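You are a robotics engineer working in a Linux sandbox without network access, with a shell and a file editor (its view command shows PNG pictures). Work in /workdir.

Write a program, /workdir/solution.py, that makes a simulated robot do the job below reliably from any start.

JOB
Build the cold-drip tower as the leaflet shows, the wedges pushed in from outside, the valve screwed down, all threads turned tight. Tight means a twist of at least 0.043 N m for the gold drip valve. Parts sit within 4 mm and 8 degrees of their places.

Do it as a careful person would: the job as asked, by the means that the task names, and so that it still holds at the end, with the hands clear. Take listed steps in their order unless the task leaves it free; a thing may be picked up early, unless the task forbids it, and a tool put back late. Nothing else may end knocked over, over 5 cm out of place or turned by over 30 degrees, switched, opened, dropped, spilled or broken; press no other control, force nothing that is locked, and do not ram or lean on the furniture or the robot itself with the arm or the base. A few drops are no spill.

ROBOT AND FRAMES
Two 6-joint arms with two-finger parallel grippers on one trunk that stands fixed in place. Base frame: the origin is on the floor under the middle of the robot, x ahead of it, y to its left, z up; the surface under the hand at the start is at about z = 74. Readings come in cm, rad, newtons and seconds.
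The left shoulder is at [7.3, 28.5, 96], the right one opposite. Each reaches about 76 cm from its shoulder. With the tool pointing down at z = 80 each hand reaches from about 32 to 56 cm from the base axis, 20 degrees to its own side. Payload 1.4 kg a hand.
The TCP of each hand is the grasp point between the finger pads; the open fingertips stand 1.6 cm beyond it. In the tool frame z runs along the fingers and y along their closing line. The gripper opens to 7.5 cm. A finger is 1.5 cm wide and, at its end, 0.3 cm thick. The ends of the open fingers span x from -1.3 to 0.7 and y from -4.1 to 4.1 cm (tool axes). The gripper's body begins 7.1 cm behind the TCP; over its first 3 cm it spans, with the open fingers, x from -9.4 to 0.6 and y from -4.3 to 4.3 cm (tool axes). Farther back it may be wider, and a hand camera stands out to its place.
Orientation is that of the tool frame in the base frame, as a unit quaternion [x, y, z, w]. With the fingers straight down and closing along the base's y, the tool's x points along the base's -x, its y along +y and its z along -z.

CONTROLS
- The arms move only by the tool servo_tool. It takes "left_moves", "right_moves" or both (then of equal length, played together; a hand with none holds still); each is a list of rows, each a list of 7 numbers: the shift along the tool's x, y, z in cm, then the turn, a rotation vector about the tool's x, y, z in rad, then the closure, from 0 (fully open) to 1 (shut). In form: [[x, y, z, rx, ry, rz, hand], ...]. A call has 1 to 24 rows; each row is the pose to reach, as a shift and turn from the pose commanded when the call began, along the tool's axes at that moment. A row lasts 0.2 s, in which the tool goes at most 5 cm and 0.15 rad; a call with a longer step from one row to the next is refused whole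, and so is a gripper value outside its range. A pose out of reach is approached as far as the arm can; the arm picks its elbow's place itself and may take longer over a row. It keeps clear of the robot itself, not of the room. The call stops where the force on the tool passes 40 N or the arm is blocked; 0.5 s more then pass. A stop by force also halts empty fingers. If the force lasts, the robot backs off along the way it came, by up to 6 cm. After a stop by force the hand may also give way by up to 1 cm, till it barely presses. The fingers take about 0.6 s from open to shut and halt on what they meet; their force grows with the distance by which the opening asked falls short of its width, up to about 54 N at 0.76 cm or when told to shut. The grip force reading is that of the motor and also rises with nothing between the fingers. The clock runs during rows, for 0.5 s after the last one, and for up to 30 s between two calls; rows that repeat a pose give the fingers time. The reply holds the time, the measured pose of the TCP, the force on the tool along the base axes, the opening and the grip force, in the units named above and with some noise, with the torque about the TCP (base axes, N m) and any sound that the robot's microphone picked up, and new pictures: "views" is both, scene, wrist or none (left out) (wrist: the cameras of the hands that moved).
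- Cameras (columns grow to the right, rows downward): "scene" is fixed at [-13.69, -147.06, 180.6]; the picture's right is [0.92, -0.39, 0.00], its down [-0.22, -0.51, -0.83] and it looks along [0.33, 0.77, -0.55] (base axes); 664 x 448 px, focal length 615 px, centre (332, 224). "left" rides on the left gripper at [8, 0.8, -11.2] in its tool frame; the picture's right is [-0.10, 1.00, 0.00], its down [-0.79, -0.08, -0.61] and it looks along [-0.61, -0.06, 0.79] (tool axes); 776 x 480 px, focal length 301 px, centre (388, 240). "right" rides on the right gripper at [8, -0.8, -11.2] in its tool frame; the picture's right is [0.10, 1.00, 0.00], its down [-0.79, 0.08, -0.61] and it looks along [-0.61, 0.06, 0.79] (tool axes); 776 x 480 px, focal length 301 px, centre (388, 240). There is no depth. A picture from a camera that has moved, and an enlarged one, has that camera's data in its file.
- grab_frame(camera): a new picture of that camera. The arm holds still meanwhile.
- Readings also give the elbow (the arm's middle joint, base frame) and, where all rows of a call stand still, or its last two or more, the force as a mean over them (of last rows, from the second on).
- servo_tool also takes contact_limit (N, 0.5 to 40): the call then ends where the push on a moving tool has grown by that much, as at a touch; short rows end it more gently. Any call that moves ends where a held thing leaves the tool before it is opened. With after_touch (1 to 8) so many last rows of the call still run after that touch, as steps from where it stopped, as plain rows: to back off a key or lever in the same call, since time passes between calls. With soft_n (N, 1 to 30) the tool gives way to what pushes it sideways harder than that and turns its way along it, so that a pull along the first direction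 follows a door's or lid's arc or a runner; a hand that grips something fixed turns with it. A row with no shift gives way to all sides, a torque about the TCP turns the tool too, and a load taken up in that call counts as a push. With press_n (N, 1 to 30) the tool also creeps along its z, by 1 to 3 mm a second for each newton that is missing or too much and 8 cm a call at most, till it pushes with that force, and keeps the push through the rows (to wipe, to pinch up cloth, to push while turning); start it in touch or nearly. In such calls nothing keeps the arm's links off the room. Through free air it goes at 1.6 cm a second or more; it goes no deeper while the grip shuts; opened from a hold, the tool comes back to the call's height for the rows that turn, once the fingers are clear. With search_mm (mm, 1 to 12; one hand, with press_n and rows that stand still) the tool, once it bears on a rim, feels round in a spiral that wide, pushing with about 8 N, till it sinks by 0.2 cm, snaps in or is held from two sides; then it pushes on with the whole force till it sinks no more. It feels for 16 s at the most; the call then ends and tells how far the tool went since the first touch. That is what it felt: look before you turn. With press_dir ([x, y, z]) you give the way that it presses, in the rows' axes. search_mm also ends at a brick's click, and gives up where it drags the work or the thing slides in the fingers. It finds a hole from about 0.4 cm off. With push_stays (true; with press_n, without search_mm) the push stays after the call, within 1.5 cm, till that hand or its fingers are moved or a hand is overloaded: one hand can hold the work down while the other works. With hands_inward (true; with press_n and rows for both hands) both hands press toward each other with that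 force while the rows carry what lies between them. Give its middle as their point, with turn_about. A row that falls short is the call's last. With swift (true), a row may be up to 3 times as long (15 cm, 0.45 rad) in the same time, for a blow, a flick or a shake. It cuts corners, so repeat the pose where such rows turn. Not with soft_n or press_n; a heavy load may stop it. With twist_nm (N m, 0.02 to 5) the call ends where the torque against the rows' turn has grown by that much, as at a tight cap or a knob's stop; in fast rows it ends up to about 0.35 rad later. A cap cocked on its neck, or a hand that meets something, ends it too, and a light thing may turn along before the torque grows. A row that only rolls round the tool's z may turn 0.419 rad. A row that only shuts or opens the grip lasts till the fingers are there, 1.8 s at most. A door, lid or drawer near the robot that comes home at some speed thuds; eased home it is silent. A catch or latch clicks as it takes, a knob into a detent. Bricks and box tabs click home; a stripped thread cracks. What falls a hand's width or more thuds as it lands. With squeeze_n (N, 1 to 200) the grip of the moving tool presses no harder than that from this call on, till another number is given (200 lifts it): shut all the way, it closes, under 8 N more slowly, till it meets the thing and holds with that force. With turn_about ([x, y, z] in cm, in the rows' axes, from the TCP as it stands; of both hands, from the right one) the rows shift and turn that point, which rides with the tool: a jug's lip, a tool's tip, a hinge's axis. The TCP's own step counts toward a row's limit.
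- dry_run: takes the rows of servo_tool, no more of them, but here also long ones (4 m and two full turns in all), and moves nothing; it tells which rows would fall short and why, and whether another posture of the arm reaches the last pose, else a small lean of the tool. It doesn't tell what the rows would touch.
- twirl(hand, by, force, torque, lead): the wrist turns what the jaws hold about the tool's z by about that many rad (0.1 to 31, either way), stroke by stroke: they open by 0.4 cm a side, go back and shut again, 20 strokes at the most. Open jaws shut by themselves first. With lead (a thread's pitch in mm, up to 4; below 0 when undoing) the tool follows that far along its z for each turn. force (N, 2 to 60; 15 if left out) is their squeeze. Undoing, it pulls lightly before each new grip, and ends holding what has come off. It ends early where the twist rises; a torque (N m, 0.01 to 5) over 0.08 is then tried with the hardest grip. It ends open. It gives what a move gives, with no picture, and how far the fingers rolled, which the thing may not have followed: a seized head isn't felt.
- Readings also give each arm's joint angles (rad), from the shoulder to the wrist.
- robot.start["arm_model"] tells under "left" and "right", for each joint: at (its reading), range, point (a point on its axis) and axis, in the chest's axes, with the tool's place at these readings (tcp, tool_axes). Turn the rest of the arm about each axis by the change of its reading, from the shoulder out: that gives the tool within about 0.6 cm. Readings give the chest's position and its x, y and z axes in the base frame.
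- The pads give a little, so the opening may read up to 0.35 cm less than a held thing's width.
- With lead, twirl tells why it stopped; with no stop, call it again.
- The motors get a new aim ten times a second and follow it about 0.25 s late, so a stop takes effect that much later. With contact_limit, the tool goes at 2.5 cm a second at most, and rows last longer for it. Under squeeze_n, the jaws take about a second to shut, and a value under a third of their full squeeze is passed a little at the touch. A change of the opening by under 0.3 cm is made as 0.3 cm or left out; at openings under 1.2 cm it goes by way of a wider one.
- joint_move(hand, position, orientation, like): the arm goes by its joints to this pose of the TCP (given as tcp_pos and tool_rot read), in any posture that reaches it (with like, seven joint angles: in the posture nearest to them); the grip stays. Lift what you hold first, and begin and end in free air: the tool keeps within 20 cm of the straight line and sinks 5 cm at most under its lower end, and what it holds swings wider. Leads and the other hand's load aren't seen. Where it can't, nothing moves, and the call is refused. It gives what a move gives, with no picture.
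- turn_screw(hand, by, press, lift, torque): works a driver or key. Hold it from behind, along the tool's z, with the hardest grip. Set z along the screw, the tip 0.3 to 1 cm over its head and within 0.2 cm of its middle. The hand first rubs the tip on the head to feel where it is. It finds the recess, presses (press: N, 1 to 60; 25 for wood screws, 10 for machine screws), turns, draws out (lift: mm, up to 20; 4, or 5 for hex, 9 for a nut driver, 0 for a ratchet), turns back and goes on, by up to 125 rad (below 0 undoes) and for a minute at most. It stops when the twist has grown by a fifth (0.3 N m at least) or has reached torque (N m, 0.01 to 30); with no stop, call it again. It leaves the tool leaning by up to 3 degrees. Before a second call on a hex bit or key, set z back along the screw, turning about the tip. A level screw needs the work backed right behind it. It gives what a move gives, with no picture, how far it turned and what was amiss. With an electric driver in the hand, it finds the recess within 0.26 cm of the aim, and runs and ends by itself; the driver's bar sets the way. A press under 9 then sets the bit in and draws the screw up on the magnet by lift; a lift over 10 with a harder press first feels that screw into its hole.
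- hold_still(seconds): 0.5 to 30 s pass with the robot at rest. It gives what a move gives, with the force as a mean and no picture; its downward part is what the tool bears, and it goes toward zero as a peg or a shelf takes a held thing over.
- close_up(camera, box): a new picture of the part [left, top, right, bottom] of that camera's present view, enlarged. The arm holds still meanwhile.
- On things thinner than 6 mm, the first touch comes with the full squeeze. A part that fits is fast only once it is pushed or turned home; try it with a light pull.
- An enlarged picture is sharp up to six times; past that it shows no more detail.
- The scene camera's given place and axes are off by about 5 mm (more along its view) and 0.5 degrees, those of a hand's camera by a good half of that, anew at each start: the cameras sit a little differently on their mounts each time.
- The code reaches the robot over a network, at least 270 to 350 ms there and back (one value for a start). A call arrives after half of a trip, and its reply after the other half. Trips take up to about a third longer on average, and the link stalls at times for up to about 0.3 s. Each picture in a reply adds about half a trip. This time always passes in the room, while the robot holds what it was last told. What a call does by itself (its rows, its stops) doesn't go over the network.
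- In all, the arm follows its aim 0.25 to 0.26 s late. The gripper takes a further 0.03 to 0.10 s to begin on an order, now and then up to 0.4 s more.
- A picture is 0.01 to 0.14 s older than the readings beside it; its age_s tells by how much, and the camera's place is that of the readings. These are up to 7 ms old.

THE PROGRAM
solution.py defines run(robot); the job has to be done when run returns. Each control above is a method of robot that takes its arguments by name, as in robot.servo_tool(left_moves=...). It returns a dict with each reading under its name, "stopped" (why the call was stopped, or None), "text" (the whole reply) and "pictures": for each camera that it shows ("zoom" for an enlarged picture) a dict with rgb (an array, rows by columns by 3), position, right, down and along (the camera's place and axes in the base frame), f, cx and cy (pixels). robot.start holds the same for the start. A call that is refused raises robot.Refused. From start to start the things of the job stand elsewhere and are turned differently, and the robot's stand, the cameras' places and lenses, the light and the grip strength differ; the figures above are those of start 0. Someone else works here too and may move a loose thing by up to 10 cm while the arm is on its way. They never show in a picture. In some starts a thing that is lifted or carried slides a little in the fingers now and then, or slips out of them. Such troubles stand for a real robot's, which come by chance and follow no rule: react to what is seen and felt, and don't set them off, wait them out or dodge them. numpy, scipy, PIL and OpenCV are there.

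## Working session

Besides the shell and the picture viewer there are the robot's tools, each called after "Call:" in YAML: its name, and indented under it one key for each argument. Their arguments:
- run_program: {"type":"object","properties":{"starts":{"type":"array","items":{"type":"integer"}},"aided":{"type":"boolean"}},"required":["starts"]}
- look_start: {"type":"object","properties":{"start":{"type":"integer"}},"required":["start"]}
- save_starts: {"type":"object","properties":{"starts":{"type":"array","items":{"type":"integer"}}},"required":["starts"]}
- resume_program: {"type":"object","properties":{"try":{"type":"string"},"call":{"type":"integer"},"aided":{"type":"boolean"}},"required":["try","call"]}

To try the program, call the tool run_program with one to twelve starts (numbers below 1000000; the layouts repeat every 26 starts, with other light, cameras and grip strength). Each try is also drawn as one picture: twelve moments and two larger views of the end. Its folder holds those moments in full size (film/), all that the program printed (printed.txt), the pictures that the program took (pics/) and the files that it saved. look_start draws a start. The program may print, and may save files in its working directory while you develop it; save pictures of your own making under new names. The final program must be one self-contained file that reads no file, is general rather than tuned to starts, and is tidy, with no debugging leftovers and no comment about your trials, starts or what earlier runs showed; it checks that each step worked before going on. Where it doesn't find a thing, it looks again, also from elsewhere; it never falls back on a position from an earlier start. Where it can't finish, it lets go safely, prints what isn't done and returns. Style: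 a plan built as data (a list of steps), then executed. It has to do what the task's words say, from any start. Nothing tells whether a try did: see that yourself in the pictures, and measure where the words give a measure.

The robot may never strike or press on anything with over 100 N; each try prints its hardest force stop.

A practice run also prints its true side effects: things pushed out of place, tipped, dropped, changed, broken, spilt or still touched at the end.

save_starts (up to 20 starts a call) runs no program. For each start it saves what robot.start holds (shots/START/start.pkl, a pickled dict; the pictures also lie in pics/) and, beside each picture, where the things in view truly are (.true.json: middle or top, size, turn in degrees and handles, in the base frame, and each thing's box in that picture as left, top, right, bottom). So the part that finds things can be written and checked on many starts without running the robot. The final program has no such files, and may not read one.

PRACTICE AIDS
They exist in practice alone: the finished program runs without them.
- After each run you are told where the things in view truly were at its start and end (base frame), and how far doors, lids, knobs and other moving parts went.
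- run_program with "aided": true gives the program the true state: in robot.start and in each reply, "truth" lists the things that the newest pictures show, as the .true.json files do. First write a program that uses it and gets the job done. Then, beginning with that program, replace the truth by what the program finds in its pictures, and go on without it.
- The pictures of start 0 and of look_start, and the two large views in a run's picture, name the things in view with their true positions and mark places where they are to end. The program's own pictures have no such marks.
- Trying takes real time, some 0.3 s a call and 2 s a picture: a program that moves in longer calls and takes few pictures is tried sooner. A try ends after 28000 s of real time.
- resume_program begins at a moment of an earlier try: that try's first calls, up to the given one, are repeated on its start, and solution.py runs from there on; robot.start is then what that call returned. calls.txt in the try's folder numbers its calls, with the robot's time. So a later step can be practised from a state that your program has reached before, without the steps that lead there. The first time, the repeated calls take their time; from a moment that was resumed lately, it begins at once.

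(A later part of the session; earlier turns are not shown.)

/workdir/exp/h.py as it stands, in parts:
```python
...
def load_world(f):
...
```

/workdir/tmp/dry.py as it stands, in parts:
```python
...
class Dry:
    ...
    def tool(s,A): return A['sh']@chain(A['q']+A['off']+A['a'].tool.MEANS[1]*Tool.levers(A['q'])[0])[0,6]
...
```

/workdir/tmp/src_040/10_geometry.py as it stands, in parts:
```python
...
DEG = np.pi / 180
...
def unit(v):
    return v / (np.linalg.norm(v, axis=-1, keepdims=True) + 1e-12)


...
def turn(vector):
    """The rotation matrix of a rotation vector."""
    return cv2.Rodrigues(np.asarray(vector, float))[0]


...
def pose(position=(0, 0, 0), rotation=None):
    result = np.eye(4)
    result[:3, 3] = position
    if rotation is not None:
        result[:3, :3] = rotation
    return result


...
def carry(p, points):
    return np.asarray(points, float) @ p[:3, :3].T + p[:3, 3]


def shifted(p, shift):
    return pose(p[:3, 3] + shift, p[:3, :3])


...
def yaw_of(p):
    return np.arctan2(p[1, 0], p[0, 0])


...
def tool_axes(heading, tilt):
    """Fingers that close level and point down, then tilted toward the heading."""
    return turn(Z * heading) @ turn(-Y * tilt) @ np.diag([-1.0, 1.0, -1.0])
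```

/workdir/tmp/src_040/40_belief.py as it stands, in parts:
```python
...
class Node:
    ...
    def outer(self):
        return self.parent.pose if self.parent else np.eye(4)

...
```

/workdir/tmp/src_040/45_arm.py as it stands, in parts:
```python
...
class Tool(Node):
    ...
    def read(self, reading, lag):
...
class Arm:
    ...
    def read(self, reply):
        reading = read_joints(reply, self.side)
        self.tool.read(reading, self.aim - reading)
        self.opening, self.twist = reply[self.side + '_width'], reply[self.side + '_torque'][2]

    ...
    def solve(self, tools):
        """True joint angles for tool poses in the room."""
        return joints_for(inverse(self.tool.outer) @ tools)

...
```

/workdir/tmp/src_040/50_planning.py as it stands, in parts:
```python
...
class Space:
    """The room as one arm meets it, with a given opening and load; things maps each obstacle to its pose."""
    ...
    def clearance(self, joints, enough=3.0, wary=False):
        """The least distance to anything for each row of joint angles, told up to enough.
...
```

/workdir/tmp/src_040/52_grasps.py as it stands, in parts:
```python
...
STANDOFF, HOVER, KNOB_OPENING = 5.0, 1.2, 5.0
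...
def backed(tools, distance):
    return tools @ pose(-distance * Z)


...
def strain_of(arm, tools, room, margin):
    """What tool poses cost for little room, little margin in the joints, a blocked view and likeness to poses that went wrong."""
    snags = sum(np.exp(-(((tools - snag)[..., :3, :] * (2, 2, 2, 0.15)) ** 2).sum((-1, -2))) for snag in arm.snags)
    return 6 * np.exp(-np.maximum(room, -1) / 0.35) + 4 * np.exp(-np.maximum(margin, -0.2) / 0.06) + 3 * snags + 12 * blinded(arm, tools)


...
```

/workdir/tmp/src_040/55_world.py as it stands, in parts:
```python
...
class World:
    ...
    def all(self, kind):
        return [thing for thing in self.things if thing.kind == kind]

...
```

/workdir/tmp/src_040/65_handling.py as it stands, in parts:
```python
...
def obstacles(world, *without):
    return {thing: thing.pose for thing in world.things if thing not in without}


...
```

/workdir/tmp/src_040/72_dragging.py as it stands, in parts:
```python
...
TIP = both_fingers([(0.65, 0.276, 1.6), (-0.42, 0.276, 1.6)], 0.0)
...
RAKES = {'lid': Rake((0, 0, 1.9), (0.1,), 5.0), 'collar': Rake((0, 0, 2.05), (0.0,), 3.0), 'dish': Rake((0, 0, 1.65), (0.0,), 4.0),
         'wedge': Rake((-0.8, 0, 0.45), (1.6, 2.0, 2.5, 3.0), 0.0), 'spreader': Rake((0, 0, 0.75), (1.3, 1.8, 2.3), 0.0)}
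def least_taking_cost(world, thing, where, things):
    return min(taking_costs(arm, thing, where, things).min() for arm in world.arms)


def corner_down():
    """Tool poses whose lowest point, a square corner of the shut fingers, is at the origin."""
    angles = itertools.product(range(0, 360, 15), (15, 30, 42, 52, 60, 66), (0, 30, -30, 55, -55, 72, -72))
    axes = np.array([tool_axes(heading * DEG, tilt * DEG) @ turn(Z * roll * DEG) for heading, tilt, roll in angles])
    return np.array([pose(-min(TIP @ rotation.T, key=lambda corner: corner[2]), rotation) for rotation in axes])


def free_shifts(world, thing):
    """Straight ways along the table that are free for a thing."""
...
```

```bash
cd /workdir && cat src/70_site.py src/60_hands.py; ls runs/040_start63/*.pkl | head -30; head -30 runs/040_start63/log.txt | cut -c1-200; cat tmp/lw.py
```

```text
# ---------------------------------------------------------------- choosing where to build

Standin = namedtuple('Standin', 'name shape')
Rehearsal = namedtuple('Rehearsal', 'cost aside giving')
Rehearsal.__doc__ = "What building at a site costs, the parts to put aside first, and each kind's costs at its seat."
STOPOVER_COST = 2.5
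NEAREST_X, SITE_GAP = 19.0, 1.5
HARDEST_FIRST = ('first wedge', 'second wedge', 'short shelf', 'long shelf', 'valve', 'lid')


def room_at(shape, where, things):
    """The gap between a shape at a pose and the nearest of some things."""
    back = inverse(where)
    return min([shape.distance(carry(back @ there, thing.shape.hull)).min() for thing, there in things.items()
                if np.linalg.norm(carry(back @ there, thing.shape.middle) - shape.middle) < shape.radius + thing.shape.radius + 6] + [6.0])


def move_cost(arms, kind, taking, giving):
    """The cost of bringing a part, directly or by way of the table."""
    detour = np.min(taking) + np.min(giving) + STOPOVER_COST if kind != 'upright' else np.inf
    return min(best_move(arms, kind, taking, giving).cost, detour)


def movable(thing):
    """Whether a thing is a part that lies flat on the table and may be put aside."""
    return thing.kind in GRASPS and thing.kind not in ('upright', 'valve') and thing.pose[2, 3] < TABLE + 0.3


def clearing_costs(world, loose):
    """What it costs to put each movable part aside before the building begins."""
    return {thing: min(np.min([taking_costs(arm, thing, where, obstacles(world, thing)) for arm in world.arms]), 40) + STOPOVER_COST + 1
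            for thing, where in loose.items() if movable(thing)}


def remoteness(x, y):
    """How far a spot lies from the middle of the area in which both hands work best."""
    return np.hypot((x - 33) / 6, (y + 6) / 11)


def rehearse(world, site, loose, clearing, limit=np.inf):
    """Goes through the building at a site among the loose things in thought, until the cost passes a limit."""
    aside = [thing for thing in clearing if room_at(SHAPES['base'], site, {thing: loose[thing]}) < SITE_GAP]
    total, poses, rooms, givings = remoteness(*site[:2, 3]) ** 2 + sum(clearing[thing] for thing in aside), {'base': site}, {}, {}
    things = {**{thing: where for thing, where in loose.items() if thing not in aside}, Standin('base', SHAPES['base']): site}
    for name, seat in SEATS.items():
        part = next((thing for thing in things if thing in loose and thing.kind == seat.kind), None)
        things = {thing: where for thing, where in things.items() if thing is not part}
        rooms[name], poses[name] = (part, things), seat_pose(seat, poses)
        things = {**things, Standin(name, SHAPES[seat.kind]): poses[name]}
    for name in sorted(SEATS, key=lambda name: name not in HARDEST_FIRST):
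        part, things = rooms[name]
        giving = givings[SEATS[name].kind] = [giving_costs(arm, SEATS[name], poses, things) for arm in world.arms]
        cost = np.min(giving)
        total += 20 * (cost > TOO_COSTLY)
        if part and cost < TOO_COSTLY:
            early = clearing.get(part, np.inf) + cost
            cost = move_cost(world.arms, part.kind, [taking_costs(arm, part, part.pose, things) for arm in world.arms], giving)
            aside += [part] * bool(early < min(cost, 30) - 1)
            cost = min(cost, early)
        total += min(cost, 30)
        if total > limit:
            return Rehearsal(np.inf, aside, givings)
    for name in ('first wedge', 'second wedge'):
        total += min(np.min([clamping_costs(arm, poses[name], rooms[name][1]) for arm in world.arms]), 20)
    return Rehearsal(total + best_stroke(world.arms, poses['valve'], rooms['lid'][1])[0], aside, givings)


def sites(world, loose):
    """Poses for the base, each unlike those before it; first the handy ones that have room around them and need little clearing."""
    spots, half = np.array(list(itertools.product(np.arange(25, 53, 1.5), np.arange(-39, 31, 1.5)))), SHAPES['base'].high[:2]
    options = []
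    for yaw in np.arange(0, 180, 10) * DEG:
        axes = turn(Z * yaw)[:2, :2]
        corners = spots[:, None] + SHAPES['base'].corners[:, :2] @ axes.T
        ranks = remoteness(*spots.T) + 0.3 * abs(np.cos(yaw)) + 99 * ~(world.within(corners, 0.7) & (corners[..., 0].min(1) > NEAREST_X))
        for thing, where in loose.items():
            points = carry(where, thing.shape.hull)
            gaps = np.linalg.norm(np.maximum(np.abs((spots @ axes)[:, None] - points[:, :2] @ axes) - half, 0), axis=2)
            crowding = 0.3 * np.exp(-np.maximum(gaps - 0.6 * np.minimum(points[:, 2] - TABLE, 8), 0).min(1) / 2.5)
            ranks += np.where(gaps.min(1) < SITE_GAP, 0.8 if movable(thing) else 99, crowding)
        options += [(rank, *spot, yaw) for rank, spot in zip(ranks, spots) if rank < 99]
    chosen = np.zeros((0, 3))
    for _, *site in sorted(options):
        if (np.hypot(np.linalg.norm(chosen[:, :2] - site[:2], axis=1) / 4, wrap(chosen[:, 2] - site[2], np.pi) / 0.3) > 1).all():
            chosen = np.vstack([chosen, site])
            yield flat_pose(*site)


# ---------------------------------------------------------------- moving about

def space_for(arm, without=(), opening=None):
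    """The room as it is now, for an arm with what it holds."""
    world = arm.world
    things = {thing: thing.pose for thing in world.things if thing is not arm.held and thing not in without}
    return Space(arm, things, opening, load_of(arm), world.other(arm))


def travel(arm, joints):
    if np.isnan(joints).any():
        raise Trouble(f'the {arm.side} arm cannot reach there')
    try:
        way = space_for(arm).route(joints, 0.08)
    except Blocked:
        back_away(arm, least=7)
        arm.snags.append(arm.tool.outer @ chain(joints)[0, 6])
        way = space_for(arm).route(joints, 0.025)
    for via in way:
        if np.abs(via - arm.joints).max() > 0.03:
            arm.swing_to(via)


def apart(arm, joints, other, other_joints):
    """The least distance between two arms over rows of their joint angles."""
    (centres, radii), (other_centres, other_radii) = arm.balls(joints), other.balls(other_joints)
    return (cdist(np.vstack(centres), np.vstack(other_centres)) - np.tile(radii, len(centres))[:, None]
            - np.tile(other_radii, len(other_centres))).min()


def park(arm):
    travel(arm, np.array([arm.outward * 1.1, -0.3, 0.45, -0.45, 0, 0]))


def make_room(arm, postures):
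    """Parks the other arm if it is near an arm's way to some postures."""
    other, postures = arm.world.other(arm), np.nan_to_num(np.reshape(postures, (-1, 6)))
    if apart(other, other.joints, arm, np.vstack([np.linspace(arm.joints, postures[0], 4)[1:], postures])) < 12:
        park(other)


LOOKOUTS = ((32, 46, 96, 5, 6), (36, 34, 96, 20, 38), (32, 10, 96, -70, 22), (24, 40, 96, 5, -10), (44, 58, 102, 35, 30),
            (30, 30, 98, -95, 5), (44, 14, 98, -20, 22))


def lookout(arm, x, y, z, heading, tilt):
    """A high posture from which the hand's camera sees a part of the arm's side of the table."""
    return arm.solve(pose((x, y * arm.outward, z), tool_axes(heading * arm.outward * DEG, tilt * DEG)))


def search_from_lookouts(world, least=0):
    """Takes each arm's camera to its lookouts, to the least number of them or until all things are known."""
    for arm in world.arms:
        park(arm)
    if world.missing():
        world.search_with(world.scene)
    for number, spot in enumerate(LOOKOUTS):
        for arm in world.arms:
            joints = lookout(arm, *spot)
            if number < least or world.missing():
                make_room(arm, joints)
                if space_for(arm).clearance(joints)[0] > 2.5:
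                    travel(arm, joints)
                    world.search_with(arm.camera)


def look_again(world, kind, attempt):
    """Looks for a lost thing: first from where the cameras are, then from the lookouts."""
    if attempt:
        return search_from_lookouts(world)
    spot = world.last_seen.get(kind, np.zeros(3))
    for camera in sorted([arm.camera for arm in world.arms], key=lambda eye: np.linalg.norm(eye.pose[:3, 3] - spot))[:1] + [world.scene]:
        if kind in world.missing():
            world.search_with(camera)


def find_lost(world):
    """Looks for whatever has left its place, so that nothing is set down on it."""
    for kind, attempt in itertools.product(list(world.last_seen), range(2)):
        if len(world.all(kind)) < KINDS[kind].count:
            look_again(world, kind, attempt)


def assume_rest(world):
    """A rest that does not show is taken to lie square under the raised shelves."""
    raised = [thing for thing in world.things if thing.kind.endswith('shelf') and thing.pose[2, 3] > TABLE + 0.4]
    if raised:
        where = resting('rest', *np.mean([shelf.middle[:2] for shelf in raised], axis=0), yaw_of(raised[0].pose) + np.pi / 2)
        world.things.append(Thing(world.belief, 'rest', where, resting_doubt('rest', where, 2.0)))
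        world.things[-1].certain = True


def survey(world):
    """Finds all things and calibrates the arms on them."""
    for arm in world.arms:
        arm.resync()
        world.find_fingers(arm)
    world.scan(world.picture(world.scene), ['leaflet', 'rack', 'upright'])
    search_from_lookouts(world, least=2)
    if not world.all('rest'):
        assume_rest(world)
    found = [carry(thing.pose, thing.shape.hull)[:, :2] for thing in world.things if thing.certain and thing.kind != 'leaflet']
    if len(found) < 8:
        raise Trouble('too few of the parts are to be seen')
    world.area = np.percentile(np.vstack(found), (0, 100), axis=0)
runs/040_start63/obs.pkl
runs/040_start63/w_0220_look-over-the-table_235.1.pkl
runs/040_start63/w_0221_draw-in-what-is-out-of-reach_237.1.pkl
runs/040_start63/w_0222_choose-the-site_268.3.pkl
runs/040_start63/w_0295_set-the-base_401.3.pkl
runs/040_start63/w_0351_first-upright_481.3.pkl
runs/040_start63/w_0401_second-upright_552.9.pkl
runs/040_start63/w_0519_dish_706.1.pkl
runs/040_start63/w_0574_carafe_805.9.pkl
runs/040_start63/w_0625_collar_896.8.pkl
runs/040_start63/w_0735_short-shelf_1027.4.pkl
runs/040_start63/w_0790_brewing-glass_1125.7.pkl
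runs/040_start63/w_0850_basket_1207.3.pkl
runs/040_start63/w_0931_spreader_1307.7.pkl
runs/040_start63/w_1148_long-shelf_1703.2.pkl
runs/040_start63/w_1196_first-wedge_1771.6.pkl
runs/040_start63/w_1219_press-the-first-wedge-home_1809.4.pkl
runs/040_start63/w_1274_second-wedge_1896.6.pkl
runs/040_start63/w_1300_press-the-second-wedge-home_1940.6.pkl
runs/040_start63/w_1346_blue-glass_2022.5.pkl
runs/040_start63/w_1352_lid_2041.5.pkl
runs/040_start63/w_1356_clear-the-left-hand_2054.9.pkl
runs/040_start63/w_1359_clear-the-right-hand_2063.5.pkl
   0    0.0 STEP look over the table
  52   20.0   searched scene [ -1.  -6. 217.] missing ['base', 'long shelf', 'short shelf', 'rack', 'upright', 'stand', 'blue glass', 'dish', 'lid', 'rest', 'valve', 'wedge', 'collar', 'spreader', 'ba
  66   58.9   searched left [ 22.  46. 106.] missing ['upright', 'stand', 'blue glass', 'dish', 'lid', 'valve', 'wedge', 'collar', 'spreader', 'basket', 'brewing glass', 'carafe'] unsure 
  85   73.9   searched right [ 22. -47. 106.] missing ['upright', 'lid', 'valve', 'wedge'] unsure [('upright', [57.0, 31.0]), ('lid', [80.0, -28.0]), ('valve', [29.0, -41.0]), ('wedge', [54.0, -34.0])
 111   90.1   searched left [ 23.  30. 100.] missing ['lid', 'valve', 'wedge'] unsure [('lid', [80.0, -28.0]), ('valve', [29.0, -41.0]), ('wedge', [54.0, -34.0]), ('wedge', [31.0, -7.0]), ('valve', [2
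 118  109.3   searched right [ 24. -30. 100.] missing ['valve', 'wedge'] unsure [('valve', [29.0, -41.0]), ('wedge', [31.0, -7.0]), ('valve', [27.0, 45.0]), ('valve', [41.0, 53.0])]
 125  119.2   searched left [ 29.  21. 103.] missing ['valve'] unsure [('valve', [29.0, -41.0]), ('valve', [27.0, 45.0]), ('valve', [41.0, 53.0])]
 136  136.4   searched right [ 29. -21. 103.] missing ['valve'] unsure [('valve', [29.0, -41.0]), ('valve', [27.0, 45.0]), ('valve', [41.0, 53.0])]
 151  145.0   searched left [ 18.  40. 108.] missing ['valve'] unsure [('valve', [29.0, -41.0]), ('valve', [27.0, 45.0]), ('valve', [41.0, 53.0]), ('valve', [27.0, 32.0])]
 166  159.5   searched right [ 18. -40. 108.] missing ['valve'] unsure [('valve', [29.0, -41.0]), ('valve', [27.0, 45.0]), ('valve', [41.0, 53.0]), ('valve', [27.0, 32.0])]
 174  173.2   searched left [ 33.  51. 108.] missing ['valve'] unsure [('valve', [29.0, -41.0]), ('valve', [27.0, 45.0]), ('valve', [41.0, 53.0]), ('valve', [27.0, 32.0])]
 178  180.8   searched right [ 34. -52. 107.] missing ['valve'] unsure [('valve', [29.0, -41.0]), ('valve', [27.0, 45.0]), ('valve', [41.0, 53.0]), ('valve', [27.0, 32.0])]
 189  190.8   searched left [ 31.  39. 108.] missing ['valve'] unsure [('valve', [29.0, -41.0]), ('valve', [27.0, 45.0]), ('valve', [41.0, 53.0]), ('valve', [27.0, 32.0])]
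 197  204.5   searched right [ 32. -39. 108.] missing ['valve'] unsure [('valve', [29.0, -41.0]), ('valve', [27.0, 45.0]), ('valve', [41.0, 53.0]), ('valve', [27.0, 32.0])]
 208  212.9   searched left [ 33.  19. 105.] missing ['valve'] unsure [('valve', [29.0, -41.0]), ('valve', [27.0, 45.0]), ('valve', [41.0, 53.0]), ('valve', [27.0, 32.0])]
 219  229.8   searched right [ 33. -19. 105.] missing ['valve'] unsure [('valve', [29.0, -41.0]), ('valve', [27.0, 45.0]), ('valve', [41.0, 53.0]), ('valve', [27.0, 32.0])]
 220  235.1 SNAP look over the table cpu 62
 220  235.1 STEP draw in what is out of reach
 221  237.1 SNAP draw in what is out of reach cpu 63
 221  237.1 STEP choose the site
 222  268.3 SNAP choose the site cpu 141
 222  268.3 STEP set the base
 222  268.3 PICK wedge right cost 1.09 tilt 20 [30.58 -7.18 74.89]
 231  294.8   steer r tool z7.40 [-2.1 -0.7 -2.7] [-8 11  2] x0.5 F [1.3, -0.4, 2.9] w 3.08 22! r:sho99 r:res95 r:lon95 r:val40! r:val30! r:val40! r:wed68 r:wed73
 233  298.3   steer r tool z4.74 [-1.3 -1.2 -2.4] [-3  6  1] x1.0 F [2.1, -1.1, 3.1] w 3.08  r:wed84
 235  301.6   steer r tool z2.64 [-0.8 -1.  -2.1] [-2  2  0] x1.3 F [1.4, -1.8, 3.4] w 3.08  r:wed81
 237  304.3   steer r tool z2.46 [ 0.1 -0.4 -0.3] [ 2 -2 -1] x0.3 F [0.4, -1.2, 2.0] w 3.08  r:wed81
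 240  309.8   held [ 0.33  0.02  0.31  3.43 -1.77  0.95] w 1.53
 240  309.8 PLACE the table
 248  326.2   cams [[38.0, -39.0, 87.0]]
exec(open('/workdir/tmp/fake.py').read())
exec(open('/workdir/exp/h.py').read().split("def note")[0])
def records(d):
    out=[];f=open(d+'/obs.pkl','rb')
    while True:
        try: out.append(pickle.load(f))
        except Exception: return out
def truth_of(n): return [(NAMES[t['name']],np.array(t['centre']),t) for t in layout(n%26) if t['name'] in NAMES]
```

```bash
cd /workdir && sed -n 1,60p tmp/fake.py | cut -c1-200; grep -n "def load_world" -A14 exp/h.py; ls tmp/q*.py
```

```text
exec(open('/workdir/dev.py').read())
def layout(s):
    D={}
    for ss in (s,s+26):
      for c in ('scene','left','right'):
        f=f'/workdir/shots/{ss}/pics/000_{c}.true.json'
        if os.path.exists(f):
          for t in json.load(open(f))['things']: D[(t['name'],tuple(t['centre']))]=t
      break
    return list(D.values())
dec=lambda p:{**p,'rgb':cv2.imdecode(p['rgb'],1)}
class Fake:
    class Refused(Exception):pass
    def __init__(s,n):
        s.start,s.out=pickle.load(open(f'/workdir/runs/016_start{n}/log.pkl','rb'));s.n=0;s.truth=[(NAMES[t['name']],np.array(t['centre']),t) for t in layout(n) if t['name'] in NAMES]
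    def goto(s,w,i):
        o=s.o=s.out[i];s.whole=dec(o['whole']);H,W=s.whole['rgb'].shape[:2];k=s.k=4 if o['cam']=='scene' else 3
        s.big=cv2.resize(s.whole['rgb'],(W*k,H*k),interpolation=cv2.INTER_CUBIC)
        for b,z in o['tiles']:
            z=dec(z);r=s.whole['f']*k/z['f'];M=np.array([[r,0,s.whole['cx']*k-.5-r*(z['cx']-.5)],[0,r,s.whole['cy']*k-.5-r*(z['cy']-.5)]])
            M[:,2]-=np.array(b[:2])*k
            t=cv2.warpAffine(z['rgb'],M,((b[2]-b[0])*k,(b[3]-b[1])*k),flags=cv2.INTER_CUBIC,borderMode=cv2.BORDER_REPLICATE)
            ref=s.whole['rgb'][b[1]:b[3],b[0]:b[2]].astype(float);sm=cv2.resize(t,ref.shape[1::-1],interpolation=cv2.INTER_AREA).astype(float)
            g=np.median(((ref+1)/(sm+1)).reshape(-1,3),0)
            s.big[b[1]*k:b[3]*k,b[0]*k:b[2]*k]=np.clip(t*g,0,255)
        for a,aim in zip(w.arms,o['aim']):
            a.aim=aim.copy()
            if a.side==o['cam']: a.read_picture(s.whole)
            else: a.tool.read(aim-np.array([a.outward*.007,-.014,.014,0,0,0]),np.zeros(6))
    def grab_frame(s,camera):
        s.n+=1;return {**s.o['r'],'pictures':{camera:s.whole}}
    def close_up(s,camera,box):
        s.n+=1;H,W=s.whole['rgb'].shape[:2];z=W/(box[2]-box[0]);h=round((box[3]-box[1])*z);k=s.k
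        im=cv2.resize(s.big[box[1]*k:box[3]*k,box[0]*k:box[2]*k],(W,h),interpolation=cv2.INTER_AREA if z<k else cv2.INTER_CUBIC)
        return {'pictures':{'zoom':{**s.whole,'rgb':im,'f':s.whole['f']*z,'cx':(s.whole['cx']-box[0])*z,'cy':(s.whole['cy']-box[1])*z}}}
def report(w,R):
    o=[]
    for t in w.things:
        c=[np.linalg.norm(t.middle-m) for k,m,_ in R.truth if k==t.kind]
        o.append('%s%s'%(t.kind[:7],'' if not c else ' %.1f'%min(c) if min(c)<3 else ' WRONG(%.0f,%.0f)'%tuple(t.middle[:2])))
    return ', '.join(o)+'  MISSING '+str(w.missing())
def pose_of(k,t):
    yaw=t['yaw']*DEG+(np.pi if k=='wedge' else 0)
    T=resting(k,*t['centre'][:2],yaw)
    if 'shelf' in k: T[2,3]=t['centre'][2]-.6
    return T
def seed(w,R):
    for k,m,t in R.truth:
        T=pose_of(k,t);C=resting_doubt(k,T,.06,.015)
        if 'shelf' in k: C=doubt(.08,.1 if t['tilt'] else .003,.08,.02,(0,0,.6))
        w.things.append(Thing(w.belief,k,T,C))
    w.things.sort(key=lambda t:list(KINDS).index(t.kind))
    U=w.all('upright')
    if len(U)==2:
        d=U[1].middle-U[0].middle;T=resting('rack',*((U[0].middle+U[1].middle)/2)[:2],np.arctan2(d[1],d[0]));w.things.append(Thing(w.belief,'rack',T,resting_doubt('rack',T,.1,.02)))
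15:def load_world(f):
16-    w=_U(open(f,'rb')).load()
17-    for a in w.arms:
18-        a.__dict__.pop('friction',None)
19-        if not hasattr(a,'drag'): a.drag=Arm.DRAG.copy()
20-        a.push=0.0;a.snags=[]
21-        for k,v in dict(gripped=a.opening,taken_at=None,slipped=False).items(): a.__dict__.setdefault(k,v)
22-        t=a.tool
23-        if len(t.errors)<len(Tool.MEANS):
24-            k=t.part.stop;C=np.insert(np.insert(w.belief.covariance,[k]*6,0,0),[k]*6,0,1);C[k:k+6,k:k+6]=np.diag(Tool.DEVIATIONS[4]**2);w.belief.covariance=C
25-            for n in w.belief.nodes: n.part=slice(n.part.start+6*(n.part.start>=k),n.part.stop+6*(n.part.stop>=k))
26-            t.errors=np.vstack([t.errors,np.zeros(6)]);t.causes=np.vstack([t.causes,np.ones(6)])
27-    w.random=np.random.default_rng(0)
28-    for t in w.things:
29-        t.__dict__.setdefault('certain',True);t.__dict__.setdefault('credit',1.0);t.__dict__.setdefault('slot',next((SEATS[k].local for k in UPRIGHTS if getattr(w,"placed",{}).get(k) is t),None))
tmp/q1.py
tmp/q10.py
tmp/q11.py
tmp/q12.py
tmp/q13.py
tmp/q14.py
tmp/q15.py
tmp/q16.py
tmp/q17.py
tmp/q18.py
tmp/q19.py
tmp/q2.py
tmp/q20.py
tmp/q21.py
tmp/q22.py
tmp/q23.py
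tmp/q24.py
tmp/q25.py
tmp/q26.py
tmp/q27.py
tmp/q28.py
tmp/q29.py
tmp/q3.py
tmp/q30.py
tmp/q31.py
tmp/q32.py
tmp/q4.py
tmp/q5.py
tmp/q6.py
tmp/q7.py
tmp/q8.py
tmp/q9.py
```

```bash
cd /workdir && cat src/50_planning.py; cat src/15_kinematics.py
```

```text
# ---------------------------------------------------------------- keeping clear

DECK = Shape([box(-25, 16.5, 43, 78.6, 88.0)], lines=box_lines(-25, 16.5, 43, 78.6, 88.0))
TRUNK = Shape([*DECK.boxes, box(-25, 11, 43, 70, 79), box(-25, 7, 7, 70, 170)], lines=box_lines(-25, 16.5, 43, 70, 170))
SHOULDER_ROOM, TRUNK_GUARD, CRUISING_HEIGHT = 8.5, 0.5, 9.0
JOINT_LEVERS = np.array([45, 45, 45, 30, 22, 16])


class Space:
    """The room as one arm meets it, with a given opening and load; things maps each obstacle to its pose."""

    def __init__(self, arm, things, opening=None, load=None, other=None):
        self.arm, self.opening, self.load = arm, opening, load
        self.solids = [(thing.shape, inverse(where)) for thing, where in things.items()]
        self.other = other.balls(other.joints, load=load_of(other)) if other else None

    def clearance(self, joints, enough=3.0, wary=False):
        """The least distance to anything for each row of joint angles, told up to enough.

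        A wary count makes less of the distances of what is not steered by sight: all but the fingertips and the load."""
        centres, radii = self.arm.balls(joints, self.opening, self.load)
        gaps = np.minimum(centres[..., 2] - TABLE - radii, enough)
        hand = slice(len(radii) - sum(map(len, LINK_BALLS.values())))
        own = np.linalg.norm(centres[:, hand, :2] - self.arm.tool.outer[:2, 3], axis=2) - SHOULDER_ROOM - radii[hand]
        gaps[:, hand] = np.minimum(gaps[:, hand], np.minimum(own, self.from_guard(joints, centres[:, hand]) - radii[hand]))
        low, high = centres.min((0, 1)), centres.max((0, 1))
        for shape, back in self.solids + [(TRUNK, np.eye(4))]:
            middle = back[:3, :3].T @ (shape.middle - back[:3, 3])
            if np.linalg.norm(middle - np.clip(middle, low, high)) > shape.radius + enough + 4:
                continue
            local = centres @ back[:3, :3].T + back[:3, 3]
            near = np.maximum(shape.low - local, local - shape.high).max(2) < enough + radii
            gaps[near] = np.minimum(gaps[near], shape.distance(local[near]) - np.broadcast_to(radii, near.shape)[near])
        if self.other:
            for centre, radius in zip(*coarse(self.other[0][0], self.other[1])):
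                gaps = np.minimum(gaps, np.linalg.norm(centres - centre, axis=2) - radii - radius - 1.5)
        return (gaps * np.where(wary & (radii > 0.45), 0.6, 1.0)).min(1)

    def from_guard(self, joints, points):
        """How far rows of points of the hand are from the zone about the trunk that the robot, going by its readings, keeps out of."""
        arm, result, near = self.arm, np.full(points.shape[:2], np.inf), (points[..., 0] < 25) & (points[..., 2] < 97)
        rows = near.any(1)
        if rows.any():
            joints = np.reshape(joints, (-1, 6))[rows]
            as_read = arm.nominal_shoulder @ chain(arm.tool.readings_for(joints))[:, 6] @ np.linalg.inv(arm.tool.outer @ chain(joints)[:, 6])
            points = points[rows] @ as_read[:, :3, :3].swapaxes(1, 2) + as_read[:, None, :3, 3]
            result[near] = TRUNK.distance(points[near[rows]]) - TRUNK_GUARD
        return result

    def height(self, joints):
        """How far the lowest point is above the table, for each row of joint angles."""
        centres, radii = self.arm.balls(joints, self.opening, self.load)
        return (centres[..., 2] - radii).min(1) - TABLE

    def passable(self, a, b, clear):
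        """Whether all postures on the straight way between two are clear."""
        path = np.linspace(a, b, 3 + int(np.abs(b - a) @ JOINT_LEVERS / 2.0))
        return clear(path[::4]) and clear(path)

    def route(self, goal, widening):
        """Postures to pass on a way to the goal that keeps clear of what is known, and above what may not be.

        The room that it keeps grows, from what there is at its ends, at the rate of widening."""
        start = self.arm.joints
        ends = np.array([start, goal])
        room, height = self.clearance(ends) - 0.15, self.height(ends) - 0.3

        def clear(path):
            away = np.linalg.norm((path[:, None] - ends) * JOINT_LEVERS, axis=2)
            return ((self.height(path) >= np.minimum((height + 0.2 * np.maximum(away - 8, 0)).min(1), CRUISING_HEIGHT)).all()
                    and (self.clearance(path) >= np.minimum((room + widening * np.maximum(away - 3, 0)).min(1), 2.2)).all())

        if self.passable(start, goal, clear):
            return [goal]
        random, trees = self.arm.world.random, [[(start, None)], [(goal, None)]]
        for attempt in range(450):
            if attempt == 40:
                for tree in trees:
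                    tree += self.escapes(tree[0], clear)
            grown, other = trees[attempt % 2], trees[1 - attempt % 2]
            share, wildness = random.uniform() ** 2, 0.1 + attempt % 150 / 200
            near = grown[random.integers(len(grown)) * (attempt > 40)][0]
            via = near + share * (other[0][0] - near) + wildness * random.normal(size=6) * (1, 1, 1, 1, 0.5, 1)
            via += random.uniform() * np.array([0, -0.7, 0.5, 0, 0, 0])
            if self.arm.margin(via[None])[0] < 0.02 or not clear(via[None]):
                continue
            links = [min(tree, key=lambda node: np.abs(node[0] - via).sum()) for tree in (grown, other)]
            if not self.passable(links[0][0], via, clear):
                continue
            grown.append((via, links[0]))
            if self.passable(via, links[1][0], clear):
                way = branch(grown[-1])[::-1] + branch(links[1])
                return self.shortened(way[::-1] if attempt % 2 else way, clear)
        raise Blocked(f'there is no clear way for the {self.arm.side} arm')

    def escapes(self, root, clear):
        """Nodes of the postures that straight moves of the tool lead to from a root's posture."""
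        nodes, tool = [], self.arm.tool.outer @ chain(root[0])[0, 6]
        for direction in [Z, -tool[:3, 2], *level_ways(tool), *unit(np.array(level_ways(tool)) + Z)]:
            node = root
            for via in self.arm.solve(np.array([shifted(tool, distance * direction) for distance in (3, 6, 10, 15, 20)])):
                if self.arm.margin(via[None])[0] < 0.02 or not self.passable(node[0], via, clear):
                    break
                node = (via, node)
                nodes.append(node)
        return nodes

    def shortened(self, way, clear):
        result = [0]
        while result[-1] < len(way) - 1:
            result.append(next(i for i in range(len(way) - 1, result[-1], -1)
                               if i == result[-1] + 1 or self.passable(way[result[-1]], way[i], clear)))
        return [way[i] for i in result[1:]]


def level_ways(tool):
    """Level directions, square and oblique to the fingers' closing line."""
    return [turn(Z * angle) @ unit(tool[:3, 1] * (1, 1, 0)) for angle in np.arange(8) * np.pi / 4]


def branch(node):
    return [node[0]] + (branch(node[1]) if node[1] else [])


def coarse(centres, radii):
    """Fewer, larger balls that cover the given ones."""
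    result, left = [], np.ones(len(radii), bool)
    while left.any():
        i = np.flatnonzero(left)[radii[left].argmax()]
        reach = np.linalg.norm(centres - centres[i], axis=1) + radii
        covered = left & (reach <= max(radii[i], 3.0) + 0.5)
        result.append((centres[i], reach[covered].max()))
        left &= ~covered
    return map(np.array, zip(*result))


def load_of(arm):
    """Points of what an arm holds, in its tool's frame."""
    return carry(arm.held.local, arm.held.shape.hull) if arm.held else None


# ---------------------------------------------------------------- kinematics of an arm, from its shoulder

AXES = (2, 1, 1, 1, 0, 2)
LINKS = np.array([(0, 0, 0), (2.01, 0, 0), (0, 0, 26.4), (24.49, 0, 6.0), (0, 0, -7.38), (0, 0, 0)])
FLANGE = pose((-4.405, 0, -16.645), np.diag([-1.0, 1.0, -1.0]))
LOWEST = np.array([-2.5, -1.536, -1.536, -3.107, -1.536, -2.059])
HIGHEST = np.array([2.5, 2.059, 1.483, -0.035, 1.536, 2.059])


def chain(joints):
    """The frames of the six links and the tool, for each row of joint angles."""
    joints = np.reshape(joints, (-1, 6))
    frames = np.tile(np.eye(4), (len(joints), 7, 1, 1))
    frames[:, :6, :3, 3], frames[:, 6] = LINKS, FLANGE
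    cosine, sine = np.cos(joints), np.sin(joints)
    for i, axis in enumerate(AXES):
        a, b = (axis + 1) % 3, (axis + 2) % 3
        frames[:, i, a, a] = frames[:, i, b, b] = cosine[:, i]
        frames[:, i, b, a], frames[:, i, a, b] = sine[:, i], -sine[:, i]
    for i in range(1, 7):
        frames[:, i] = frames[:, i - 1] @ frames[:, i]
    return frames


def joints_for(tools):
    """The joint angles, elbow up, for tool poses; not numbers where a pose is beyond the arm's length."""
    wrist = tools @ inverse(FLANGE)
    bearing = np.arctan2(wrist[..., 1, 3], wrist[..., 0, 3])
    cosine, sine = np.cos(bearing)[..., None], np.sin(bearing)[..., None]
    onward = cosine * wrist[..., 0, :] + sine * wrist[..., 1, :]
    sideways = cosine * wrist[..., 1, :] - sine * wrist[..., 0, :]
    pitch = np.arctan2(onward[..., 2], wrist[..., 2, 2])
    out = onward[..., 3] - LINKS[4, 2] * np.sin(pitch) - LINKS[1, 0]
    up = wrist[..., 2, 3] - LINKS[4, 2] * np.cos(pitch)
    upper, lower, span = LINKS[2, 2], np.linalg.norm(LINKS[3]), np.hypot(out, up)
    with np.errstate(invalid='ignore'):
        shoulder = np.arctan2(out, up) - np.arccos((upper ** 2 + span ** 2 - lower ** 2) / (2 * upper * span))
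        elbow = np.arccos((span ** 2 - upper ** 2 - lower ** 2) / (2 * upper * lower)) - np.arctan2(LINKS[3, 0], LINKS[3, 2])
    return np.stack([bearing, shoulder, elbow, pitch - shoulder - elbow, -np.arcsin(np.clip(sideways[..., 2], -1, 1)),
                     np.arctan2(sideways[..., 0], sideways[..., 1])], -1)


def jacobian(frames, point):
    """The nudge of the tool, about a point, for each joint's turn."""
    axes = frames[range(6), :3, AXES]
    return np.hstack([cross(axes, point - frames[:6, :3, 3]), axes]).T


def read_joints(reply, side):
    sign = 1 if side == 'right' else -1
    raw = np.array(reply[side + '_joint angles'])[[0, 1, 3, 4, 5, 6]]
    return (raw - np.pi / 2 * np.array([0, 0, 1, 1, 1, 0])) * (sign, 1, 1, 1, -sign, -sign)
```

```bash
cd /workdir && cat dev.py | head -20; cat > tmp/q40.py <<'EOF'
exec(open('/workdir/tmp/lw.py').read())
import sys,glob,time
np.set_printoptions(precision=2,suppress=True,linewidth=200)
def explain(world,thing):
    things, rake, corners = obstacles(world, thing), RAKES[thing.kind], corner_down()
    print(thing.kind, thing.middle, 'yaw',round(yaw_of(thing.pose)/DEG),'take free',round(least_taking_cost(world,thing,thing.pose,{}),1),'among',round(least_taking_cost(world,thing,thing.pose,things),1))
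    shifts = [(least_taking_cost(world, thing, shifted(thing.pose, 0.7 * shift), {}) ,least_taking_cost(world, thing, shifted(thing.pose, shift), things), shift) for shift in free_shifts(world, thing)]
    shifts.sort(key=lambda o:o[0]+o[1])
    print(len(shifts),'shifts')
    for a,b,shift in shifts[:8]:
        out=[]
        for setback,arm in itertools.product(rake.setbacks,world.arms):
            tools = pose(carry(thing.pose, rake.point) - setback * unit(shift)) @ corners
            way = shift + unit(shift) * max(setback - 1, 0)
            joints = arm.solve(np.stack([tools, backed(tools, STANDOFF), pose(way / 2) @ tools, pose(way) @ tools], 1))
            margin = arm.margin(joints).min(1)
            usable = np.flatnonzero(margin > 0);n0=len(usable);s=np.inf
            if len(usable): usable = usable[Space(arm, {thing: thing.pose}, 0.0).clearance(joints[usable, 0]) > 0.4]
            if len(usable):
                room = Space(arm, things, 0.0).clearance(joints[usable], 2.5, wary=True).reshape(len(usable), -1).min(1)
                s = strain_of(arm, tools[usable], room, margin[usable]).min()
            out.append(f'{arm.side[0]}{setback} m{margin.max():.2f} {n0}/{len(usable)} s{s:.1f}')
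        print('  ',round(a,1),round(b,1),shift[:2],*out)
f=sorted(glob.glob(f'runs/{sys.argv[1]}/w_*{sys.argv[2]}*'))[0];print(f)
w=load_world(f)
print('area',w.area.ravel())
for t in w.all(sys.argv[3]): explain(w,t)
EOF
python3 tmp/q40.py 040_start63 look-over lid; python3 tmp/q40.py 036_start11 look-over lid | head -6
```

```text
import glob,pickle,sys,json,time,os
os.environ.setdefault('OPENBLAS_NUM_THREADS','1')
for _f in sorted(glob.glob(os.environ.get('SRC','/workdir/src')+'/*.py')): exec(compile(open(_f).read(),_f,'exec'))
from PIL import Image
np.set_printoptions(precision=3,suppress=True,linewidth=170)
NAMES={'walnut tower base':'base','walnut upright':'upright','bamboo wedge':'wedge','short walnut shelf':'short shelf','long walnut shelf':'long shelf','gold drip dish':'dish','small glass carafe':'carafe','white carafe collar':'collar','short brewing glass':'brewing glass','steel tea basket':'basket','white drip spreader':'spreader','tall blue water glass':'blue glass','round walnut lid':'lid','gold drip valve':'valve'}
def true_pose(t):
    k=NAMES.get(t['name'])
    if k is None: return None,None
    S=SHAPES[k];R=turn(Z*t['yaw']*DEG)
    if k=='wedge':R=R@turn(Z*np.pi)
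    if k=='valve':R=R@turn(Y*t['tilt']*DEG)
    return k,pose(np.array(t['centre'])-R@S.middle,R)
def cam_of(p):
    return pose(p['position'],Rotation.from_matrix(np.array([p['right'],p['down'],p['along']]).T).as_matrix())
def draw(view,items,crop=True,size=None,gain=True,im=None):
    im=view.rgb.astype(float)
    if gain: im=(np.clip(im/np.percentile(im,99.5),0,1)**.7*255)
    im=im.astype(np.uint8);box=[0,0,*view.size];PP=[]
    for S,T in items:
runs/040_start63/w_0220_look-over-the-table_235.1.pkl
area [ 27.52 -55.48  82.89  34.9 ]
lid [ 80.09 -28.42  74.87] yaw 0 take free 216.6 among 216.6
38 shifts
   1.0 0.8 [-10.   0.] l0.1 m-1.00 0/0 sinf r0.1 m0.06 2/2 s11.4
   1.2 1.3 [-9.66 -2.59] l0.1 m-1.00 0/0 sinf r0.1 m0.06 2/2 s11.3
   1.3 2.3 [-9.66  2.59] l0.1 m-1.00 0/0 sinf r0.1 m0.06 2/2 s11.3
   3.2 4.1 [-8.66 -5.  ] l0.1 m-1.00 0/0 sinf r0.1 m0.06 2/2 s11.1
   216.6 1.5 [-7.  0.] l0.1 m-1.00 0/0 sinf r0.1 m0.06 2/2 s11.4
   216.6 2.4 [-6.76 -1.81] l0.1 m-1.00 0/0 sinf r0.1 m0.06 2/2 s11.3
   216.6 3.5 [-6.06 -3.5 ] l0.1 m-1.00 0/0 sinf r0.1 m0.06 2/2 s11.1
   216.6 5.0 [-6.76  1.81] l0.1 m-1.00 0/0 sinf r0.1 m0.06 2/2 s11.3
runs/036_start11/w_0105_look-over-the-table_110.1.pkl
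area [ 27.45 -55.46  82.74  34.85]
lid [ 79.94 -28.44  74.87] yaw 0 take free 216.6 among 216.6
37 shifts
   1.0 0.8 [-10.   0.] l0.1 m-1.00 0/0 sinf r0.1 m0.07 4/4 s8.5
   1.2 1.2 [-9.66 -2.59] l0.1 m-1.00 0/0 sinf r0.1 m0.07 4/4 s8.4
```

```bash
cd /workdir && grep -n "'lid'" src/20_shapes.py | cut -c1-260; grep -n "def tool_axes" -A8 src/10_geometry.py; cat > tmp/q41.py <<'EOF'
exec(open('/workdir/tmp/lw.py').read())
f=sorted(glob.glob(f'runs/{sys.argv[1]}/w_*{sys.argv[2]}*'))[0];print(f)
w=load_world(f);thing=w.all('lid')[0];arm=w.right;things=obstacles(w,thing)
print(arm.tool.outer[:3,3],arm.tool.errors[0])
angles=np.array(list(itertools.product(range(-40, 41, 5), range(50,82,2), range(-110,111,10))))
axes = np.array([tool_axes(h * DEG, t * DEG) @ turn(Z * r * DEG) for h,t,r in angles])
corners=np.array([pose(-min(TIP @ rotation.T, key=lambda corner: corner[2]), rotation) for rotation in axes])
for extra in (0,1,2):
  tools = pose(carry(thing.pose,(0,0,1.9))+extra*X) @ corners;way=np.array([-7.,0,0])
  joints = arm.solve(np.stack([tools, backed(tools, STANDOFF), pose(way / 2) @ tools, pose(way) @ tools], 1))
  margin = arm.margin(joints).min(1);u=np.flatnonzero(margin>0)
  if not len(u): print(extra,'none');continue
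  own=Space(arm, {thing: thing.pose}, 0.0).clearance(joints[u, 0])
  room = Space(arm, things, 0.0).clearance(joints[u], 2.5, wary=True).reshape(len(u), -1).min(1)
  room0 = Space(arm, {}, 0.0).clearance(joints[u], 2.5, wary=True).reshape(len(u), -1).min(1)
  s=strain_of(arm, tools[u], room, margin[u])
  print('extra',extra,len(u))
  for i in np.argsort(s+99*(own<.4))[:8]: print(angles[u[i]],'own %.2f room %.2f room0 %.2f margin %.2f strain %.1f'%(own[i],room[i],room0[i],margin[u[i]],s[i]),joints[u[i],0])
EOF
python3 tmp/q41.py 040_start63 blue-glass
```

```text
203:    'lid': turned([(0.48, 0), (2.45, 0), (2.47, 0.72), (2.8, 0.72), (2.8, 1.63), (2.68, 1.75), (0.54, 1.75), (0.48, 1.65)], (4, 6)),
111:def tool_axes(heading, tilt):
112-    """Fingers that close level and point down, then tilted toward the heading."""
113-    return turn(Z * heading) @ turn(-Y * tilt) @ np.diag([-1.0, 1.0, -1.0])
runs/040_start63/w_1346_blue-glass_2022.5.pkl
[  4.583 -29.856  96.19 ] [ 0.006  0.005  0.013 -0.062 -0.024  0.029]
extra 0 1057
[-5 66 90] own 0.47 room 0.79 room0 0.79 margin 0.07 strain 1.9 [-0.037  1.605 -0.961 -1.773 -0.046 -1.591]
[-5 68 90] own 0.46 room 0.59 room0 0.59 margin 0.09 strain 2.0 [-0.037  1.603 -0.923 -1.844 -0.047 -1.59 ]
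[-5 68 80] own 0.50 room 0.69 room0 0.73 margin 0.07 strain 2.0 [-0.035  1.602 -0.956 -1.81  -0.049 -1.416]
[ 25  70 -80] own 0.49 room 0.53 room0 0.53 margin 0.10 strain 2.1 [-0.021  1.586 -0.896 -1.853  0.427  1.562]
[ 25  72 -70] own 0.52 room 0.52 room0 0.52 margin 0.10 strain 2.1 [-0.025  1.591 -0.904 -1.887  0.437  1.374]
[-5 70 80] own 0.49 room 0.53 room0 0.53 margin 0.09 strain 2.2 [-0.035  1.602 -0.919 -1.882 -0.049 -1.414]
[ 25  70 -70] own 0.53 room 0.57 room0 0.72 margin 0.08 strain 2.2 [-0.023  1.589 -0.937 -1.815  0.429  1.389]
[ 25  68 -90] own 0.46 room 0.48 room0 0.59 margin 0.10 strain 2.2 [-0.019  1.585 -0.894 -1.816  0.42   1.752]
extra 1 233
[ 25  70 -90] own 0.46 room 0.39 room0 0.39 margin 0.01 strain 5.6 [-0.021  1.692 -1.087 -1.768  0.427  1.737]
[ 25  72 -80] own 0.49 room 0.33 room0 0.33 margin 0.00 strain 6.0 [-0.022  1.694 -1.09  -1.805  0.434  1.547]
[ 20  72 -80] own 0.49 room 0.02 room0 0.33 margin 0.03 strain 8.0 [ 0.004  1.67  -1.034 -1.852  0.327  1.506]
[ 20  74 -70] own 0.51 room 0.02 room0 0.33 margin 0.03 strain 8.1 [-0.     1.674 -1.041 -1.885  0.335  1.321]
[ 20  70 -80] own 0.49 room -0.01 room0 0.53 margin 0.01 strain 9.4 [ 0.005  1.672 -1.073 -1.778  0.322  1.517]
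[ 20  72 -70] own 0.52 room -0.01 room0 0.52 margin 0.01 strain 9.6 [ 0.001  1.676 -1.08  -1.811  0.33   1.332]
[ 20  70 -90] own 0.46 room -0.10 room0 0.39 margin 0.03 strain 10.3 [ 0.006  1.669 -1.033 -1.816  0.322  1.691]
[-10  70  90] own 0.46 room -0.14 room0 0.39 margin 0.02 strain 11.6 [-0.01   1.68  -1.051 -1.823 -0.154 -1.628]
2 none
```

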